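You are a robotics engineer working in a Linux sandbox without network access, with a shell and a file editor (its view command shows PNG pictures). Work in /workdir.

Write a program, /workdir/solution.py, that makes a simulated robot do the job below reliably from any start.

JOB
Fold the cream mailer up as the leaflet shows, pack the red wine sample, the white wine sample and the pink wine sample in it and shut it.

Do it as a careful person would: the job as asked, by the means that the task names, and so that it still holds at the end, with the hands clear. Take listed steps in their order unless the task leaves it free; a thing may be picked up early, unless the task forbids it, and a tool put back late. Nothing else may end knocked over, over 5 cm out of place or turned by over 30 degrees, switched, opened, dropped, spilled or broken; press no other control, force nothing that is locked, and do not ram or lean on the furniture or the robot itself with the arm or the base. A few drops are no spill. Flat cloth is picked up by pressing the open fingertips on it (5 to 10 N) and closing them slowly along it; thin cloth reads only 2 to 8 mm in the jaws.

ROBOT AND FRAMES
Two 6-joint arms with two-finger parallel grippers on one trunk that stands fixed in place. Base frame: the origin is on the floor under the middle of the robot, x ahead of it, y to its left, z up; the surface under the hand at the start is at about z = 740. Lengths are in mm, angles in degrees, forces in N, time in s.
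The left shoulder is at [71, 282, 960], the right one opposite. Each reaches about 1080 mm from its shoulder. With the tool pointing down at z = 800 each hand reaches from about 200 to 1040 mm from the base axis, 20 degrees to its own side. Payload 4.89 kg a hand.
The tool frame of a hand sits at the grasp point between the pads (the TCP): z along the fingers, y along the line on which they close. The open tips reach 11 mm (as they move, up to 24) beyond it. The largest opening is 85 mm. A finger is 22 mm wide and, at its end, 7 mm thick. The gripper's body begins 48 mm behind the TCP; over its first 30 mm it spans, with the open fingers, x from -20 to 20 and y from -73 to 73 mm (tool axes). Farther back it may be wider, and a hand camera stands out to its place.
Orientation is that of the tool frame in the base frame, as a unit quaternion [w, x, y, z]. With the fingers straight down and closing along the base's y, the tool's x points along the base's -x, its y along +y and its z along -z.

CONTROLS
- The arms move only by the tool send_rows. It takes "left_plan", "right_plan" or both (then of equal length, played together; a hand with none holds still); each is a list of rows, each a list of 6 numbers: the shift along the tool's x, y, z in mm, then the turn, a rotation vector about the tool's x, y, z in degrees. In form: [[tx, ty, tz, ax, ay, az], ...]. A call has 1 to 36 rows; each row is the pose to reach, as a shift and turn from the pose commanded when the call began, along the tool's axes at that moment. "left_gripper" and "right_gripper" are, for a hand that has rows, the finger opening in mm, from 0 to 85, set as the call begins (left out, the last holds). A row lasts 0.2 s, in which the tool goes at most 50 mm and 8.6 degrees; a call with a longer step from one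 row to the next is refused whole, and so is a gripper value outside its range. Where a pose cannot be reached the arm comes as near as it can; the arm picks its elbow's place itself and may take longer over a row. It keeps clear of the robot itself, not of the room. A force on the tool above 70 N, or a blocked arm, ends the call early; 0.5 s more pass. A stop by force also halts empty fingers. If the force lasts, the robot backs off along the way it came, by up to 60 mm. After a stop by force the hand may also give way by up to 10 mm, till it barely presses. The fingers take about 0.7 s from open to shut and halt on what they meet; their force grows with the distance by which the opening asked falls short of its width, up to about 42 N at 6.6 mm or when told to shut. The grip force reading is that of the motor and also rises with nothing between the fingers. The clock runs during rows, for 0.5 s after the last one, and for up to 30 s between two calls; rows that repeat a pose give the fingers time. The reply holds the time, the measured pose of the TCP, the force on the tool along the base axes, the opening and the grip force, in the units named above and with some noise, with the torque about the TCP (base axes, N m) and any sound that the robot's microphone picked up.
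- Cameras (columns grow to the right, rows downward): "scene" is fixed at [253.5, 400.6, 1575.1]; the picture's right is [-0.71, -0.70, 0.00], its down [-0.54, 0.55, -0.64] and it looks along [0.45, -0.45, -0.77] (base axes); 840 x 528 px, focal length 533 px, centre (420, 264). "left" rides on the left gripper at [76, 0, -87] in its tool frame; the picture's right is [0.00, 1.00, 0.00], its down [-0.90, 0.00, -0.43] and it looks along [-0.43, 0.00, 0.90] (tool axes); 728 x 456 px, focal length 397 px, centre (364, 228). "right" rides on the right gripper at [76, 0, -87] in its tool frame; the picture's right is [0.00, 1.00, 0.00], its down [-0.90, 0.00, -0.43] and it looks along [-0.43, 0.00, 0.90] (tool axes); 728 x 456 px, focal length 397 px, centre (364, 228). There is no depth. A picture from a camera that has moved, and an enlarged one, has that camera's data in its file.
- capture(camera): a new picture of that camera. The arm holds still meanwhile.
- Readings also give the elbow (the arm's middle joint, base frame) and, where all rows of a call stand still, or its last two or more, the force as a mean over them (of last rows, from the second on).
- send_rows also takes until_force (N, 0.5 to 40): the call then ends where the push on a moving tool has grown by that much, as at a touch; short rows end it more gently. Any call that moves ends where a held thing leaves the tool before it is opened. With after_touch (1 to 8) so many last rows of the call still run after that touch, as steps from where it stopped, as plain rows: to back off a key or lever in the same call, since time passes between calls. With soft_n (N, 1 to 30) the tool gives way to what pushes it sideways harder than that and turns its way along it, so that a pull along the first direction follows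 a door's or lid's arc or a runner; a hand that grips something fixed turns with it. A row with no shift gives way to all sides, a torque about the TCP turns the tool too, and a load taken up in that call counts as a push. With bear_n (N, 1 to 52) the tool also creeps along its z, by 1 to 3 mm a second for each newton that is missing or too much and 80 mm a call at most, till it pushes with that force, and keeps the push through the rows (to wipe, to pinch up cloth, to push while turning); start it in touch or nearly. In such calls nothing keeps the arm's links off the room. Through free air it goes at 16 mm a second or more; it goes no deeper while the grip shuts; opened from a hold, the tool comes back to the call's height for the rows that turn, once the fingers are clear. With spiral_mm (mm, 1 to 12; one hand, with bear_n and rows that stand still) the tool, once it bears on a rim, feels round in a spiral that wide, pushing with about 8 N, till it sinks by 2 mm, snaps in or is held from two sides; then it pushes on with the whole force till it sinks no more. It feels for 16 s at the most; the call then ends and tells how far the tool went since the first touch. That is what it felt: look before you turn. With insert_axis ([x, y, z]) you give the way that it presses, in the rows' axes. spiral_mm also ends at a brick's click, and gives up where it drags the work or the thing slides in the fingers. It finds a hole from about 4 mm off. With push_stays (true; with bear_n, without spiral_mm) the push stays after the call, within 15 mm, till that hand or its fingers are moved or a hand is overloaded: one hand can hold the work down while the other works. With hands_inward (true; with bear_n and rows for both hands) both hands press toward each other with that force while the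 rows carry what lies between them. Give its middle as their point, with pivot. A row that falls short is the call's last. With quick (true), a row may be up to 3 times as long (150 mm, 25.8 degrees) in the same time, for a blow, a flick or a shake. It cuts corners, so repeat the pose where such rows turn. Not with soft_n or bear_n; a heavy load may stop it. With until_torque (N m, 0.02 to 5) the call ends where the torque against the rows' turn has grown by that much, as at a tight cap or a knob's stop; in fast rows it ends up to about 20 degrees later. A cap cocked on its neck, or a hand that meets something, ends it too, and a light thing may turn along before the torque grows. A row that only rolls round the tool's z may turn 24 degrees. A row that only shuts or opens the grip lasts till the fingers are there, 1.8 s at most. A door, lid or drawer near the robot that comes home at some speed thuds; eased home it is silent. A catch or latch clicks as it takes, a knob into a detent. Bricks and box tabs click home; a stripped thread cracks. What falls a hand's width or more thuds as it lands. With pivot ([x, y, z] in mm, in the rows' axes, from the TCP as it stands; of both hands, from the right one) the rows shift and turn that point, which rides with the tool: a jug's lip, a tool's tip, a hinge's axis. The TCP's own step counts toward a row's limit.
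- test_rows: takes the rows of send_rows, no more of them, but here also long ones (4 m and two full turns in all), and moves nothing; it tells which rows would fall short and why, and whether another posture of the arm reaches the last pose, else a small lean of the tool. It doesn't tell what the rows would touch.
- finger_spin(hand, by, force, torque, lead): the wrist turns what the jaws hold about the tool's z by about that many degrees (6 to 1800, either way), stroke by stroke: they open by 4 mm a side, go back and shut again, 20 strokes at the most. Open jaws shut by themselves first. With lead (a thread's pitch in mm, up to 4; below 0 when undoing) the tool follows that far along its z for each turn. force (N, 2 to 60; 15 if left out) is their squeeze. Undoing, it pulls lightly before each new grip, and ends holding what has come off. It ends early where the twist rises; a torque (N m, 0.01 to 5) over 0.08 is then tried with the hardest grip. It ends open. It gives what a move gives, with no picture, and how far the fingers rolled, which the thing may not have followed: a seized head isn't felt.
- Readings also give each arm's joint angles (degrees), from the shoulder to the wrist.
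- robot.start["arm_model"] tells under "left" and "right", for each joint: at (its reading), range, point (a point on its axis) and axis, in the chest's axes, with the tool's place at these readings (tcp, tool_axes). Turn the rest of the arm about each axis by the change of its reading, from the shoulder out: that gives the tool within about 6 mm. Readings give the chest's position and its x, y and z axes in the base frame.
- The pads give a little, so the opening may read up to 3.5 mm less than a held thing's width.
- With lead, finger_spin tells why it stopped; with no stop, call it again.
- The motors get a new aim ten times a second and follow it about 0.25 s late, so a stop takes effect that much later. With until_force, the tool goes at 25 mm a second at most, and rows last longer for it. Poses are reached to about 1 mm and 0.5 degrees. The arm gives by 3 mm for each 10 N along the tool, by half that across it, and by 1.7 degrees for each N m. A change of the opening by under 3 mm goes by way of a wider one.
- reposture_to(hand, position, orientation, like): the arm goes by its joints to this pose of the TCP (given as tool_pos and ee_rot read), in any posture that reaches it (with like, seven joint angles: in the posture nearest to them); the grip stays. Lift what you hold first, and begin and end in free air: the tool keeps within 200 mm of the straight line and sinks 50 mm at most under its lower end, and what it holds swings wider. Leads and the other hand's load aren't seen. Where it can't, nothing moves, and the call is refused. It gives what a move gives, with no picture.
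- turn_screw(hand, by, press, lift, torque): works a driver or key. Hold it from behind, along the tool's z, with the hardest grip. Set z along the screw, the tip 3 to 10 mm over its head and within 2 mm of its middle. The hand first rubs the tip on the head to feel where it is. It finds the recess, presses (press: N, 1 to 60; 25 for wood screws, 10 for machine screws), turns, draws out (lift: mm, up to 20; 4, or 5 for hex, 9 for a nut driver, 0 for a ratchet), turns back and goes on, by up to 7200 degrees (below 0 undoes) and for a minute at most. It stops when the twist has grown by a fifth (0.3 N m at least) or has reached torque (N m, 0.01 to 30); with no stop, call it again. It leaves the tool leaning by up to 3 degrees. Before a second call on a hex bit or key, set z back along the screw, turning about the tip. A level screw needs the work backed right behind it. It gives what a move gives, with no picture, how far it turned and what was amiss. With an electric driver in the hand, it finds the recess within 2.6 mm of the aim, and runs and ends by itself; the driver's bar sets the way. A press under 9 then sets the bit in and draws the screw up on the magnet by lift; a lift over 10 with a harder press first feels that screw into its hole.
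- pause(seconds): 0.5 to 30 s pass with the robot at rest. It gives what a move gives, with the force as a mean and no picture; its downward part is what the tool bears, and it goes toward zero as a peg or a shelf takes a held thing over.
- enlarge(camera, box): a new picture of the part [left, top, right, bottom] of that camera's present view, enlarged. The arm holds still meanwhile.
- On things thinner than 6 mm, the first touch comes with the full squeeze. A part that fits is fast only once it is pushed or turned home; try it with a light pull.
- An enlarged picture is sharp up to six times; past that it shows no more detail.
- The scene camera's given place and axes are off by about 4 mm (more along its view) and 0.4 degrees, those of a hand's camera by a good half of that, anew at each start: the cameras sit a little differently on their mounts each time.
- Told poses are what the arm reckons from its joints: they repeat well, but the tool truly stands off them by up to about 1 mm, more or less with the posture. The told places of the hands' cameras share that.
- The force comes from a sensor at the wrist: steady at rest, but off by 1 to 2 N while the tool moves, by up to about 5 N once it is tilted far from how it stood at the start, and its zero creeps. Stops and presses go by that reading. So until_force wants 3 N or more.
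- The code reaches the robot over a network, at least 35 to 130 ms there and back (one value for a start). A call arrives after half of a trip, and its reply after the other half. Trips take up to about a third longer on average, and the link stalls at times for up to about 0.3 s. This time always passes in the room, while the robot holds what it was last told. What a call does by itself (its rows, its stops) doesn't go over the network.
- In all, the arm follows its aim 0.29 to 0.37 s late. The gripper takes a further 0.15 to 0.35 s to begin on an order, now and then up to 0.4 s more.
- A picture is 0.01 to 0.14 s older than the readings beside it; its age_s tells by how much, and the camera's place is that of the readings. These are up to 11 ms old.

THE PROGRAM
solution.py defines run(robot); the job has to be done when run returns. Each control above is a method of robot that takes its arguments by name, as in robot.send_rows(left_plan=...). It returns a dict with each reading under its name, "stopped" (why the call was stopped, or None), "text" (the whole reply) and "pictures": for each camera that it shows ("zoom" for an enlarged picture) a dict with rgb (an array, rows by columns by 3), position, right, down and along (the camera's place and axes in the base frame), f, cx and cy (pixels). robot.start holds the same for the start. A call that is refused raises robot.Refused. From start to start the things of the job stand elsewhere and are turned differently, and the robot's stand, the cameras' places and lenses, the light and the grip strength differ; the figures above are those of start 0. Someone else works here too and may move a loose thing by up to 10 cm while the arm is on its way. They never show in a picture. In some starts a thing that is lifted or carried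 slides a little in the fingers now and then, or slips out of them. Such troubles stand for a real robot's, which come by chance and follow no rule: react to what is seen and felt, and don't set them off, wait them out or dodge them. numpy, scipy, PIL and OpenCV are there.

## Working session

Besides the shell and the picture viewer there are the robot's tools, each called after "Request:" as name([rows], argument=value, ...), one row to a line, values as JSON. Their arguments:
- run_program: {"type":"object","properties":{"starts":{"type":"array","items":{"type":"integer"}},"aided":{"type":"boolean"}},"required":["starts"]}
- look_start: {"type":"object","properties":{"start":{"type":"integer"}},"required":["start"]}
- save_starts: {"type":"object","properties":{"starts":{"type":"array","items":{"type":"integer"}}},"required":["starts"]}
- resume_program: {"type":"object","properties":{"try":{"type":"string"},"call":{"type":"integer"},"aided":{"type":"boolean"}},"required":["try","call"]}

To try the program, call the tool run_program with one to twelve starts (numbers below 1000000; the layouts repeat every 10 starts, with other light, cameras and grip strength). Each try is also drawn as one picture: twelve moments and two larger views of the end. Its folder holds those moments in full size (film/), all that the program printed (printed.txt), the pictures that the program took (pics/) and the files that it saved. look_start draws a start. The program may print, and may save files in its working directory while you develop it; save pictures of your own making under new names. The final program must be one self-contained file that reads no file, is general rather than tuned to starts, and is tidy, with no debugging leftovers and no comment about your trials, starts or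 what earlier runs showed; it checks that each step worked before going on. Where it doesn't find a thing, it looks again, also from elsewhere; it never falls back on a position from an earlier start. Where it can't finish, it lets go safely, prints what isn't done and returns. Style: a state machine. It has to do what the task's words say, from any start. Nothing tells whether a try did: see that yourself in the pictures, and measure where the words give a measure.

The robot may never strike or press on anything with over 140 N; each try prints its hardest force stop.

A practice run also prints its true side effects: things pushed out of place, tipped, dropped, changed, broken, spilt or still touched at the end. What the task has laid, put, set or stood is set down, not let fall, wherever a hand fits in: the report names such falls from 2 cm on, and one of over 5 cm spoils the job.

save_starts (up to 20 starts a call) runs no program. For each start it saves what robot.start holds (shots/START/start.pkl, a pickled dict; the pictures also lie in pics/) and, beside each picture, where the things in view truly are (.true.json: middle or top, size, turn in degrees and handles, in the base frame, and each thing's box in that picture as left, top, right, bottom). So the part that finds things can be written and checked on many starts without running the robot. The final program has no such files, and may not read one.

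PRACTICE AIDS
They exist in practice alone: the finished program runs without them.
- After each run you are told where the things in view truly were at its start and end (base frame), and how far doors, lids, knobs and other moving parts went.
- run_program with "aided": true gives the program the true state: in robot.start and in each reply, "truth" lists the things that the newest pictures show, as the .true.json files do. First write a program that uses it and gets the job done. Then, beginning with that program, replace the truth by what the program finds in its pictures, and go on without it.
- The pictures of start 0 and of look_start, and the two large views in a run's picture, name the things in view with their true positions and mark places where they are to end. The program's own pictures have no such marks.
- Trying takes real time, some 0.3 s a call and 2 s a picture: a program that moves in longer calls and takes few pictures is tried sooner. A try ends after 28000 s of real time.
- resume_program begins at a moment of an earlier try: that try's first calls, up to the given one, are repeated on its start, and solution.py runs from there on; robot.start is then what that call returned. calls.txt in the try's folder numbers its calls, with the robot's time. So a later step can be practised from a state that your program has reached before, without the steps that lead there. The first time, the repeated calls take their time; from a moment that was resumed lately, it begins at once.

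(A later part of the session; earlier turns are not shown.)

```bash
cd /workdir/dev; ls -la; wc -l core.py eyes.py bench.py st.py pk.py lid.py job.py; cat mk.sh mkd.sh; cat x7.py
```

```text
total 276
drwxr-xr-x 3 agent agent  4096 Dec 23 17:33 .
drwxr-xr-x 8 agent agent  4096 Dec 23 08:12 ..
-rw-r--r-- 1 agent agent  5950 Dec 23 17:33 bench.py
-rw-r--r-- 1 agent agent  6712 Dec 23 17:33 core.py
-rw-r--r-- 1 agent agent  6631 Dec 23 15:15 dbg.py
-rw-r--r-- 1 agent agent  1209 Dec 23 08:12 e1.py
-rw-r--r-- 1 agent agent  1112 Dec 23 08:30 e2.py
-rw-r--r-- 1 agent agent  1538 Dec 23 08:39 e3.py
-rw-r--r-- 1 agent agent  1467 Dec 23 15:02 eb.py
-rw-r--r-- 1 agent agent   230 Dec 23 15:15 ed.py
-rw-r--r-- 1 agent agent   955 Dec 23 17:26 ev.py
-rw-r--r-- 1 agent agent 17972 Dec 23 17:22 eyes.py
-rw-r--r-- 1 agent agent  9710 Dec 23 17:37 job.py
-rw-r--r-- 1 agent agent  8882 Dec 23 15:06 job_old.py
-rwxr-xr-x 1 agent agent   179 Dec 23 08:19 last.sh
-rw-r--r-- 1 agent agent  4265 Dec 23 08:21 lib0.py
-rw-r--r-- 1 agent agent  5889 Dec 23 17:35 lid.py
-rwxr-xr-x 1 agent agent    93 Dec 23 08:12 mk.sh
-rwxr-xr-x 1 agent agent   231 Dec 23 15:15 mkd.sh
-rw-r--r-- 1 agent agent  6884 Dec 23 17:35 mock.py
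-rw-r--r-- 1 agent agent  6578 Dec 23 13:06 mocklog.pkl
-rw-r--r-- 1 agent agent  8976 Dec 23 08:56 model.py
-rw-r--r-- 1 agent agent   599 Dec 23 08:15 mont.py
drwxr-xr-x 2 agent agent  4096 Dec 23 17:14 old
-rw-r--r-- 1 agent agent  1434 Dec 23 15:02 ov.py
-rw-r--r-- 1 agent agent  9462 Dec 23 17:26 pk.py
-rw-r--r-- 1 agent agent 12604 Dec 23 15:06 pk_old.py
-rw-r--r-- 1 agent agent  1497 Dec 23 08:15 rect.py
-rw-r--r-- 1 agent agent   353 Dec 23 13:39 res.py
-rw-r--r-- 1 agent agent  1367 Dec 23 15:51 sm.py
-rw-r--r-- 1 agent agent 16801 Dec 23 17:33 st.py
-rw-r--r-- 1 agent agent   129 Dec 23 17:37 t.py
-rw-r--r-- 1 agent agent   543 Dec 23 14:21 tr.py
-rw-r--r-- 1 agent agent  1985 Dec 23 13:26 v1.py
-rw-r--r-- 1 agent agent   632 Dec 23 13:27 v2.py
-rw-r--r-- 1 agent agent  2351 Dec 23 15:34 vv.py
-rw-r--r-- 1 agent agent  1049 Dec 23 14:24 x1.py
-rw-r--r-- 1 agent agent  1180 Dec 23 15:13 x2.py
-rw-r--r-- 1 agent agent   619 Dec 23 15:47 x3.py
-rw-r--r-- 1 agent agent  1397 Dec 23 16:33 x4.py
-rw-r--r-- 1 agent agent  1288 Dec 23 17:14 x5.py
-rw-r--r-- 1 agent agent  1266 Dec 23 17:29 x6.py
-rw-r--r-- 1 agent agent  1304 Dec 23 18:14 x7.py
  177 core.py
  323 eyes.py
  121 bench.py
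  308 st.py
  166 pk.py
  105 lid.py
  222 job.py
 1422 total
#!/bin/bash
cd /workdir/dev; cat "$@" > ../solution.py; python3 -m py_compile ../solution.py
#!/bin/bash
# mkd.sh [python lines appended]
cd /workdir/dev; cat core.py eyes.py bench.py st.py pk.py lid.py job.py dbg.py > ../solution.py
for l in "$@"; do echo "$l" >> ../solution.py; done; python3 -m py_compile ../solution.py
def run(robot):
    job = Dbg(robot); a = job.arms; s = job.spy; job.restore(*RESUME)
    job.expected = sided(LEFT, SPRUNG); job.observe()
    def st(tag, side=LEFT):
        text = a.reply['text']; s.capture(camera='scene'); T = s.truth; R = job.box[:3, :3].T; n = NAME[side][0]
        print(tag, apply(inv(job.box), T['base']['centre']), *[f"{k}={T[k]['now']}" for k in ('bw', 'fw', 'lfe', 'lbe', n + 'ow', n + 'wt', n + 'iw')], apply(inv(job.box) @ a.measured(side), tip_length(10) * Z), R @ a.read(side, 'force'), a.gap(side), a.read(side, 'finger_force'), [l for l in text.split('\n') if not l.startswith(('time_s', 'left', 'right', 'chest'))])
    job.grasp_wall(RIGHT); job.observe([LEFT]); job.roll_wall(LEFT); st('rolled')
    side = LEFT; pinch = lambda height: job.inner_finger(side, 94.5, height, 90, 10)
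    for gap, u, up in ((44, 60, 21), (36, 68, 14), (28, 75, 14), (18, 84, 14)):
        a.move(side, [job.inner_finger(side, u, up, 90, gap)], grip=gap, rest=2); st(gap)
    a.move(side, [pinch(14)], grip=0, rest=2); st('pinch')
    a.move(side, [pinch(14)], grip=7, rest=2); st('7')
    for h in (9, 4, -1, -6):
        a.move(side, [pinch(h)], speed=2, rest=2); st(h)
    s.enlarge(camera='scene', box=[330, 190, 510, 310])
    a.move(side, [pinch(8)], speed=2, rest=2); st('eased')
```

```bash
cd /workdir/dev; cat core.py
```

```text
import re
from collections import Counter

import cv2
import numpy as np
from scipy import ndimage
from scipy.optimize import least_squares
from scipy.spatial import KDTree
from scipy.spatial.transform import Rotation

X, Y, Z = np.eye(3)
LEFT, RIGHT = -1, 1
NAME = {LEFT: 'left', RIGHT: 'right'}
TABLE = 740.0
inv = np.linalg.inv


def vec(*a):
    return np.array(a, float)


def unit(v):
    v = np.asarray(v, float)
    return v / np.linalg.norm(v)


def sind(a):
    return np.sin(np.radians(a))


def cosd(a):
    return np.cos(np.radians(a))


def turn(axis, degrees):
    return Rotation.from_rotvec(unit(axis) * np.radians(degrees)).as_matrix()


def pose(position, rotation=np.eye(3)):
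    matrix = np.eye(4)
    matrix[:3, :3], matrix[:3, 3] = rotation, position
    return matrix


def apply(matrix, points):
    return np.asarray(points, float) @ matrix[:3, :3].T + matrix[:3, 3]


def axes(z, x):
    """Tool axes with the fingers along z and the camera as nearly toward x as can be."""
    z = unit(z)
    x = unit(np.asarray(x, float) - z * np.dot(x, z))
    return np.c_[x, np.cross(z, x), z]


def tip_length(gap):
    """How far the fingertips stand beyond the TCP at this opening."""
    return np.sqrt(57.5 ** 2 - (gap / 2 - 5.5) ** 2) - 33.0


def blend(a, b, share, tip=vec(0, 0, 20)):
    """A pose between a and b, such that the point `tip` keeps to a straight line."""
    step = Rotation.from_matrix(a[:3, :3].T @ b[:3, :3]).as_rotvec() * share
    rotation = a[:3, :3] @ Rotation.from_rotvec(step).as_matrix()
    return pose(apply(a, tip) * (1 - share) + apply(b, tip) * share - rotation @ tip, rotation)


def apart(a, b):
    """Distance (mm) and angle (degrees) between two poses."""
    return (np.linalg.norm(a[:3, 3] - b[:3, 3]),
            np.degrees(Rotation.from_matrix(a[:3, :3].T @ b[:3, :3]).magnitude()))


def heading_of(matrix):
    return np.degrees(np.arctan2(matrix[1, 0], matrix[0, 0]))


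class Setback(Exception):
    """A step did not come out as it should."""


def require(condition, trouble):
    if not condition:
        raise Setback(trouble)


# ---------------------------------------------------------------- the arms

class Arms:
    """Plays lists of tool poses (base frame) on one or both arms."""

    def __init__(self, robot):
        self.robot = robot
        self.reply = robot.start
        self.carrying = None
        self.pressing = set()
        self.clicks = 0
        self.aim = {side: self.measured(side) for side in NAME}

    def read(self, side, what):
        return np.asarray(self.reply[f'{NAME[side]}_{what}'], float)

    def gap(self, side):
        return min(float(self.read(side, 'finger_gap')), 85)

    def measured(self, side):
        w, x, y, z = self.read(side, 'ee_rot')
        return pose(self.read(side, 'tool_pos'), Rotation.from_quat([x, y, z, w]).as_matrix())

    def steps(self, paths, speed):
        """Cuts the paths into rows of at most `speed` mm; waypoints are passed together."""
        now = {side: self.aim[side] for side in paths}
        rows = {side: [] for side in paths}
        for i in range(max(map(len, paths.values()))):
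            goal = {side: path[min(i, len(path) - 1)] for side, path in paths.items()}
            gaps = np.array([apart(now[side], goal[side]) for side in paths])
            count = max(1, int(np.ceil((gaps / (speed, 8.0)).max() - 1e-6)))
            for side in paths:
                rows[side] += [blend(now[side], goal[side], (k + 1) / count) for k in range(count)]
            now = goal
        return rows

    def plan(self, side, poses):
        moves = [inv(self.aim[side]) @ p for p in poses]
        return {NAME[side] + '_plan': [np.r_[m[:3, 3], Rotation.from_matrix(m[:3, :3]).as_rotvec(degrees=True)].tolist()
                                       for m in moves]}

    def reaches(self, side, path):
        return 'every row is in reach' in self.robot.test_rows(**self.plan(side, path))['text']

    def send(self, **call):
        self.reply = self.robot.send_rows(**call)
        self.clicks += self.reply['text'].count('click')

    def play(self, paths, grips=None, speed=42, rest=0, strict=True, **options):
        """Runs the paths, and stands still for `rest` rows. Tells whether they ended early in a way that is allowed:
        at a touch that was asked for or, unless strict, at the end of the arm's reach."""
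        rows = {side: r + r[-1:] * rest for side, r in self.steps(paths, speed).items()}
        while any(rows.values()):
            call = {NAME[side] + '_gripper': float(gap) for side, gap in (grips or {}).items()}
            for side in rows:
                call.update(self.plan(side, rows[side][:36]))
            self.send(**call, **options)
            grips, stop, text = None, self.reply['stopped'] or '', self.reply['text']
            meant = {side: rows.get(side, [self.aim[side]]) for side in NAME if side in rows or side not in self.pressing}
            for side in meant if stop else rows:
                exact = not stop and 'out of reach' not in text and 'bear_n' not in options
                self.aim[side] = meant[side][:36][-1] if exact else self.measured(side)
            if 'left the tool' in stop and not self.carrying:
                # Fingers that spring back from a press read as a lost hold: go on from there.
                row = int(re.search(r'in row (\d+)', text).group(1))
                rows = self.steps({side: r[min(row, len(r) - 1):] for side, r in meant.items()}, speed)
            elif 'as was asked' in stop or 'out of reach' in text and not strict:
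                return True
            else:
                require(not stop, f'a move was stopped: {stop}')
                require('out of reach' not in text, 'a pose was out of reach')
                rows = {side: r[36:] for side, r in rows.items()}
        return False

    def move(self, side, path, grip=None, **options):
        return self.play({side: path}, None if grip is None else {side: grip}, **options)

    def shifted(self, side, shift):
        return pose(shift) @ self.aim[side]

    def press(self, side, force):
        """Bears straight down with this force, and keeps it up till the hand is moved again."""
        down = (self.aim[side][:3, :3].T @ -Z).tolist()
        self.pressing.add(side)
        self.move(side, [self.aim[side]] * 8, bear_n=force, insert_axis=down, push_stays=True)

    def unpress(self, side, lift=20):
        """Lifts a pressing hand clear. Its commanded pose lay deeper than the measured one, so that is read anew."""
        self.pressing.discard(side)
        self.move(side, [self.shifted(side, lift * Z)], speed=10)
        self.aim[side] = self.measured(side)
```

```bash
cd /workdir/dev; cat st.py
```

```text
# ---------------------------------------------------------------- bringing the blank to the table's edge

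OVERHANG = 28.0                                     # from the table's edge to the middle of the floor
MIDDLE = vec(0, 50, 0)                              # of the flat blank
TRAILING_EDGES = ((88.5, 258, -1, 0), (205, -55, 0, 1), (-205, 55, 0, -1), (-155, -86, 1, 0), (149, 192, -1, 0), (115, -121, 0, 1))


class Placing(Bench):
    def sliding(self, side, points):
        """How many of these points an upright fingertip can follow at table height, without running into the table's edge."""
        beyond = points[:, 0] - self.edge
        near = np.hypot(points[:, 0] - 60, points[:, 1] + side * 420) < 905
        climbing = np.r_[abs(beyond[0]) < 20, (np.diff(beyond) > 0) & (beyond[1:] > -20) & (beyond[:-1] < 15)]
        return int(np.cumprod(near & ~climbing).sum())

    def feel_table(self, side, low):
        """Lowers a fingertip to the table; gives the height at which it slides with a light push."""
        a = self.arms
        if low[0, 3] < self.edge:
            a.move(side, [low])
            return -5
        a.move(side, [low], speed=2, until_force=3)
        return a.measured(side)[2, 3] - tip_length(0) - TABLE - 0.5

    def route(self, goal):
        return [blend(self.box, goal, share, MIDDLE) for share in np.linspace(0, 1, 9)]

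    def swept(self, goal):
        """Points that the blank's rim may pass on its way, turned first or on the way."""
        turned = pose(apply(self.box, MIDDLE), goal[:3, :3]) @ pose(-MIDDLE)
        legs = [(self.box, goal)] if self.can_pull(goal) else [(self.box, goal), (self.box, turned), (turned, goal)]
        return np.vstack([Thing(MAILER, blend(*leg, share, MIDDLE)).rim() for leg in legs for share in np.linspace(0, 1, 20)])

    def can_pull(self, goal):
        nooks = np.array([[apply(p, (side * 165, 70, 0)) for side in NAME] for p in self.route(goal)])
        forward = np.einsum('psk,pk->ps', nooks[:-1] - nooks[1:], [p[:3, 1] for p in self.route(goal)[1:]])
        return forward.min() > -0.1 and all(self.sliding(s, nooks[:, i]) == len(nooks) for i, s in enumerate(NAME))

    def pull_blank(self, goal):
        """Pulls the flat blank to the goal with a fingertip in the nook behind each side wall."""
        a = self.arms

        def finger(side, blank, room, height):
            return blank @ pose([side * (162 + room), 71 + room, height + tip_length(0)], axes(-Z, -Y))
        a.play({s: [finger(s, self.box, 7, 60)] for s in NAME}, {LEFT: 0, RIGHT: 0}, rest=1)
        self.confirm(LEFT, RIGHT)
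        a.play({s: [finger(s, self.box, 7, 6)] for s in NAME}, speed=25)
        level = {s: self.feel_table(s, finger(s, self.box, 7, -5)) for s in NAME}
        a.play({s: [finger(s, p, 0.7, level[s]) for p in self.route(goal)] for s in NAME}, speed=16, rest=1)
        a.play({s: [finger(s, goal, 6, 3), finger(s, goal, 6, 130)] for s in NAME})
        self.mailer = Thing(MAILER, goal)

    def turn_blank(self, degrees):
        """Pins the blank's middle with one hand and pushes an edge round it with the other."""
        a = self.arms
        sense = np.sign(degrees)
        spun = [self.box @ pose(MIDDLE) @ pose((0, 0, 0), turn(Z, t)) @ pose(-MIDDLE)
                for t in np.linspace(0, degrees, int(abs(degrees) / 4) + 2)]

        def stroke(side, point, way):
            tips = np.array([apply(p, point - 15 * way) for p in spun])
            aside = np.cumprod(side * (apply(self.box, MIDDLE) - tips)[:, 1] > 100).sum()
            return spun[:min(aside, self.sliding(side, tips))]
        edges = [(vec(sense * u, v, 0), vec(sense * du, dv, 0)) for u, v, du, dv in TRAILING_EDGES]
        side, point, way = max(((s, *e) for s in NAME for e in edges), key=lambda c: len(stroke(*c)))
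        poses = stroke(side, point, way)
        require(len(poses) > 1, 'no edge of the blank can be pushed round')
        x = max((X, -X, Y, -Y), key=lambda d: -(poses[len(poses) // 2][:3, :3] @ d)[0])
        half = 11 if abs(x @ way) > 0.5 else 7
        finger = lambda blank, room, height: blank @ pose(point - way * (half + room) + (height + tip_length(0)) * Z, axes(-Z, x))
        slant = vec(0, -side * 0.4, -1)
        pin = lambda height: pose(apply(self.box, MIDDLE) + (height + 4) * Z - tip_length(0) * unit(slant), axes(slant, -X))
        a.play({side: [finger(self.box, 10, 60)], -side: [pin(60)]}, {LEFT: 0, RIGHT: 0}, rest=1)
        self.confirm(LEFT, RIGHT)
        a.play({side: [finger(self.box, 10, 6)], -side: [pin(7)]}, speed=25)
        a.press(-side, 14)
        level = self.feel_table(side, finger(self.box, 10, -5))
        a.move(side, [finger(p, 0, level) for p in poses], speed=18, rest=1)
        a.unpress(-side)
        a.play({side: [finger(poses[-1], 8, 4), finger(poses[-1], 8, 130)], -side: [pin(15), pin(130)]})
        self.mailer = Thing(MAILER, poses[-1])

    def overhangs(self):
        """Whether a finger can get under the front of both side walls, while the floor's middle is well on the table."""
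        corners = apply(self.box, [(-208, 0, 0), (0, 0, 0), (208, 0, 0)])[:, 0] - self.edge
        return corners.max() < 40 and corners[1] > 21 and abs(heading_of(self.box) + 90) < 5

    def shove(self, goal):
        """Pushes the mailer straight to or from the table's edge by the rims of its flat side walls."""
        a = self.arms
        way = 1 if goal[0, 3] > self.box[0, 3] else -1

        def finger(side, blank, room, height):
            return blank @ pose([side * 215, -way * (62 + room), height + tip_length(0)], axes(-Z, side * X))
        a.play({s: [finger(s, self.box, 8, 130), finger(s, self.box, 8, 6)] for s in NAME}, {LEFT: 0, RIGHT: 0})
        level = {s: self.feel_table(s, finger(s, self.box, 8, -5)) for s in NAME}
        a.play({s: [finger(s, p, 0, level[s]) for p in self.route(goal)] for s in NAME}, speed=10, rest=1)
        a.play({s: [finger(s, goal, 6, 3), finger(s, goal, 6, 130)] for s in NAME})
        self.mailer = Thing(MAILER, goal, self.mailer.angles)


# ---------------------------------------------------------------- folding the box

ROLLED = {'outer wall': 90, 'wall top': 83, 'inner wall': 97, 'front ear': 90, 'back ear': 90}
SPRUNG = {'outer wall': 49, 'wall top': 39, 'inner wall': 68, 'front ear': 82, 'back ear': 82}


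def sided(side, angles):
    return {f'{NAME[side]} {name}': angle for name, angle in angles.items()}


def swing(angle, radius):
    """Where the outer face of a panel is, `radius` from its crease: (outward, up)."""
    return vec(radius * cosd(angle) + SKIN * sind(angle), SKIN + radius * sind(angle) - SKIN * cosd(angle))


class Folding(Bench):
    def hold_floor(self, side, lengthwise=False):
        if lengthwise:
            gap, hold = 50, lambda h: self.at(side, vec(30, 19, h), -Z, -Y, 50)
        else:
            gap, hold = 32, lambda h: self.at(side, vec(42, 0, h), tilted(72, 90), X, 32, (11, 0))
        self.arms.move(side, [hold(130)], grip=gap, rest=1)
        self.confirm(-side)
        self.arms.move(side, [hold(8)])
        self.arms.press(side, 26)

    def let_go(self, side):
        a = self.arms
        a.unpress(side)
        a.move(side, [a.shifted(side, 140 * Z)])

    def under_front(self, u, out, up, elevation=35, heading=12, angle=0):
        return self.touch(LEFT, vec(u, -out, up), vec(0, sind(angle), cosd(angle)), tilted(elevation, heading), -Z)

    def off_front(self, u, up):
        return self.under_front(u, 136, up, 42, 25)

    def loosen_back(self):
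        a = self.arms
        hold = lambda h: self.at(RIGHT, vec(15, 84, h), -Z, -Y, 80)
        lift = lambda angle: self.under_front(35, *(swing(angle, 165) - (HALF_WIDTH, 0)), angle=angle)
        a.play({RIGHT: [hold(120), hold(8)],
                LEFT: [self.under_front(80, 145, 60, 55, 20), self.off_front(35, -18)]}, {LEFT: 0, RIGHT: 80})
        a.press(RIGHT, 26)
        a.move(LEFT, [lift(-7)] + [lift(t) for t in range(0, 61, 5)], speed=18)
        a.move(LEFT, [lift(t) for t in range(50, 9, -10)] + [self.off_front(35, 20)])

    def behind_lid(self, angle, radius=130, u=122, elevation=None, heading=None):
        """The right fingertip on the outside of the back wall or lid, when these stand at this angle."""
        out, up = swing(angle, radius)
        roll = min(angle, 90)
        way = tilted(elevation or 25 + max(0, angle - 50) / 3, heading or 90 + max(0, angle - 40) / 3)
        return self.touch(RIGHT, vec(u, HALF_WIDTH + out, up), vec(0, -sind(angle), cosd(angle)), way,
                          vec(0, -sind(roll), cosd(roll)))

    def back_wall(self):
        a, push = self.arms, self.behind_lid
        hold = lambda v, h: self.at(LEFT, vec(5, v, h), tilted(38, 0), -Z, 70, (11, 0))
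        low = lambda t, u=80: push(t, 55, u, 42 + max(0, t - 100) / 4, 105 - max(0, t - 100) / 3)
        aside = self.at(RIGHT, vec(200, 130, 160), tilted(50, 80), -Y)
        a.unpress(RIGHT)
        a.play({RIGHT: [a.shifted(RIGHT, 130 * Z), aside],
                LEFT: [self.under_front(20, 140, 110), hold(-8, 70)]}, {LEFT: 70})
        a.move(LEFT, [hold(-8, 8)], speed=15)
        a.press(LEFT, 30)
        a.move(RIGHT, [push(30, u=200), push(10, u=175), push(10)], grip=0, speed=30)
        a.move(RIGHT, [push(t) for t in range(20, 101, 10)] + [push(100, 130, 80, 42, 110), low(98)], speed=20)
        a.move(RIGHT, [low(t) for t in (106, 114, 122, 130, 136, 140)], speed=12, rest=1)
        a.move(RIGHT, [low(t) for t in (120, 100, 80, 65)] + [low(65, 200), aside], speed=25)
        a.unpress(LEFT)
        a.move(LEFT, [hold(-40, 60), self.under_front(100, 110, 150, 55, 20)])

    def before_front(self, angle):
        out, up = swing(angle, 51)
        share = max(0, angle - 40) / 100
        return self.under_front(60, HALF_WIDTH + out, up, 35 + 17 * share, 12 + 18 * share, angle)

    def front_wall(self):
        a, push = self.arms, self.before_front
        self.hold_floor(RIGHT, lengthwise=True)
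        a.move(LEFT, [self.under_front(120, 145, 90, 55, 20), self.off_front(60, -18)])
        a.move(LEFT, [push(t) for t in [-18, *range(0, 141, 10), 142]], speed=15, rest=1)
        a.move(LEFT, [push(t) for t in (120, 100, 80, 60)] + [self.under_front(140, 100, 110, 55, 50)])
        self.let_go(RIGHT)

    def ears(self, side):
        a = self.arms
        self.hold_floor(-side)
        for end in (-1, 1):
            def push(angle, radius=43, rise=0):
                out, inward = swing(angle, radius) - (0, SKIN)
                lean, height = 68, np.interp(angle, (0, 90), (33, 21))
                v = HALF_WIDTH + height * cosd(lean) - inward * sind(lean)
                up = SKIN + height * sind(lean) + inward * cosd(lean)
                normal = vec(-sind(angle), -end * cosd(angle), 0)
                heading = 90 + end * np.interp(angle, (0, 60, 150), (12, 0, -18))
                return self.touch(side, vec(100 + out, end * v, up + rise), normal, tilted(35, heading), -Y)
            start = [push(-20, 110, 60), push(-20, 100), push(-20)]
            a.move(side, start, grip=0)
            a.move(side, [push(t) for t in range(0, 161, 10)], speed=10, rest=1)
            a.move(side, [push(t) for t in (130, 100, 70)] + [push(50, 60), self.at(side, vec(200, 0, 90), tilted(35, 90), -Y)])
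        self.let_go(-side)

    def outer_wall(self, side):
        a = self.arms

        def push(angle, v=min(-40, self.edge - apply(self.box, (side * 208, 0, 0))[0] - 9)):
            out, up = swing(angle, 105)
            return self.touch(side, vec(HALF_LENGTH + out, v, up), vec(-sind(angle), 0, cosd(angle)), tilted(35, 15), -Z)
        self.hold_floor(-side)
        a.move(side, [self.at(side, vec(215, -85, 70), tilted(55, 20), -Y), push(-9, -75), push(-9)], grip=0)
        a.move(side, [push(t) for t in range(0, 97, 8)], speed=15, rest=1)
        a.move(side, [push(t) for t in (80, 60, 40, 30)] + [push(30, -80), self.at(side, vec(260, -90, 150), tilted(55, 20), -Y)])
        self.let_go(-side)

    def stand_walls(self, side):
        """Bears on the top edges of two ears and draws them together: that stands the front and back walls upright."""
        a = self.arms
        over = lambda height, gap: self.at(side, vec(np.interp(gap, (18, 78), (98, 105)), 0, height), -Z, X, gap)
        a.move(side, [over(140, 78)], grip=78, rest=1)
        self.confirm(-side)
        a.move(side, [over(76, 78)])
        a.move(side, [over(66, 78)], speed=4)
        for gap, height in ((66, 63), (54, 60), (42, 57), (30, 53), (18, 49.5)):
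            a.move(side, [over(height, gap)], grip=gap, rest=1)
        require(a.read(side, 'force')[2] > 4, 'the ears were not felt under the fingers')

    def inner_finger(self, side, u, up, elevation=90, gap=52):
        """The pose in which the inner finger's pad edge is at (u, up)."""
        return self.at(side, vec(u, 0, up), tilted(elevation, 90), -Y, gap, (0, gap / 2))

    def roll_wall(self, side):
        """Stands a side wall up and rolls its inner half over the ears, down into the box."""
        a = self.arms
        finger = lambda *place: self.inner_finger(side, *place)

        def rising(angle):
            out, up = swing(angle, 115) + 7 * vec(sind(angle), -cosd(angle))
            return finger(HALF_LENGTH + out, up, 35)

        def over(angle):
            radius = 46
            return finger(HALF_LENGTH - radius * sind(angle) + 9 * cosd(angle),
                          WALL + SKIN + radius * cosd(angle) + 2 * sind(angle), 35 + 55 * angle / 90)

        def cupping(angle, elevation):
            out, up = swing(angle, 55) + 52 * vec(-sind(elevation), cosd(elevation))
            return finger(HALF_LENGTH + 3 + out, up, elevation)
        if self.angle('inner wall', side) < 30:
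            start, path = rising(31), [rising(t) for t in range(36, 91, 9)] + [over(t) for t in range(0, 91, 10)]
        else:
            start, path = finger(165, 75, 35), [cupping(t, 35) for t in range(42, 91, 12)] + [cupping(90, e) for e in range(46, 91, 11)]
        self.expected = sided(side, SPRUNG)
        a.move(side, [finger(275, 130, 35), finger(255, 75, 35), start], grip=52)
        a.move(side, path, speed=12)
        a.move(side, [finger(57, 55), finger(57, 28)], speed=6)

    def lock_wall(self, side):
        """Pinches the inner wall against the outer one and bears down, till its tabs click into their slots. Keeps hold."""
        a = self.arms
        pinch = lambda height: self.inner_finger(side, 94.5, height, 90, 10)
        clicks = a.clicks
        for _ in range(3):
            for gap, u, up in ((44, 60, 21), (36, 68, 14), (28, 75, 10), (18, 84, 9)):
                a.move(side, [self.inner_finger(side, u, up, 90, gap)], grip=gap, rest=2)
            a.move(side, [pinch(9)], grip=0, rest=2)
            for grip in (None, 7.5):
                if a.clicks == clicks and a.gap(side) < 13:
                    a.move(side, [pinch(-1)], grip=grip, speed=2, rest=2)
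            if a.clicks > clicks:
                a.move(side, [pinch(8)], grip=0, speed=3)
                self.mailer, self.expected = self.mailer.changed(angles={**sided(side, ROLLED), 'front wall': 85, 'back wall': 85}), {}
                return
        raise Setback(f'the {NAME[side]} inner wall does not click into its slots')

    def over_wall(self, side, height, gap=0):
        return self.at(side, vec(100 if gap else 98, 0, height), -Z, -Y, gap)

    def grasp_wall(self, side):
        a = self.arms
        a.move(side, [self.over_wall(side, 150, 30)], grip=30, rest=1)
        self.confirm(-side)
        a.move(side, [self.over_wall(side, 80, 30)])
        require(not a.move(side, [self.over_wall(side, 10, 30)], until_force=8), 'the fingers met something beside the wall')
        a.move(side, [a.aim[side]], grip=0)
        require(6 < a.gap(side) < 13, f'the {NAME[side]} wall is not in the fingers')

    def carry_box(self, goal):
        a = self.arms
        move = goal @ inv(self.box)
        a.play({s: [a.shifted(s, 4 * Z), pose(4 * Z) @ move @ a.aim[s], move @ a.aim[s]] for s in NAME}, speed=20, rest=1)
        self.mailer = Thing(MAILER, goal, self.mailer.angles)

    def seat_walls(self):
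        """Lets go of the side walls and presses their tops down, till the tabs are home."""
        a = self.arms
        top = lambda height, gap=0: {s: [self.over_wall(s, height, gap)] for s in NAME}
        if a.gap(LEFT) > 5:
            a.play(top(10, 30), {s: 30 for s in NAME}, rest=3)
        a.play(top(85, 30))
        a.play(top(72), {s: 0 for s in NAME}, rest=3)
        a.play(top(55), speed=2, rest=2)
        require(min(a.read(s, 'force')[2] for s in NAME) > 12, 'the side walls were not felt under the fingers')
        a.play(top(72), speed=6)
        a.play(top(150))
```

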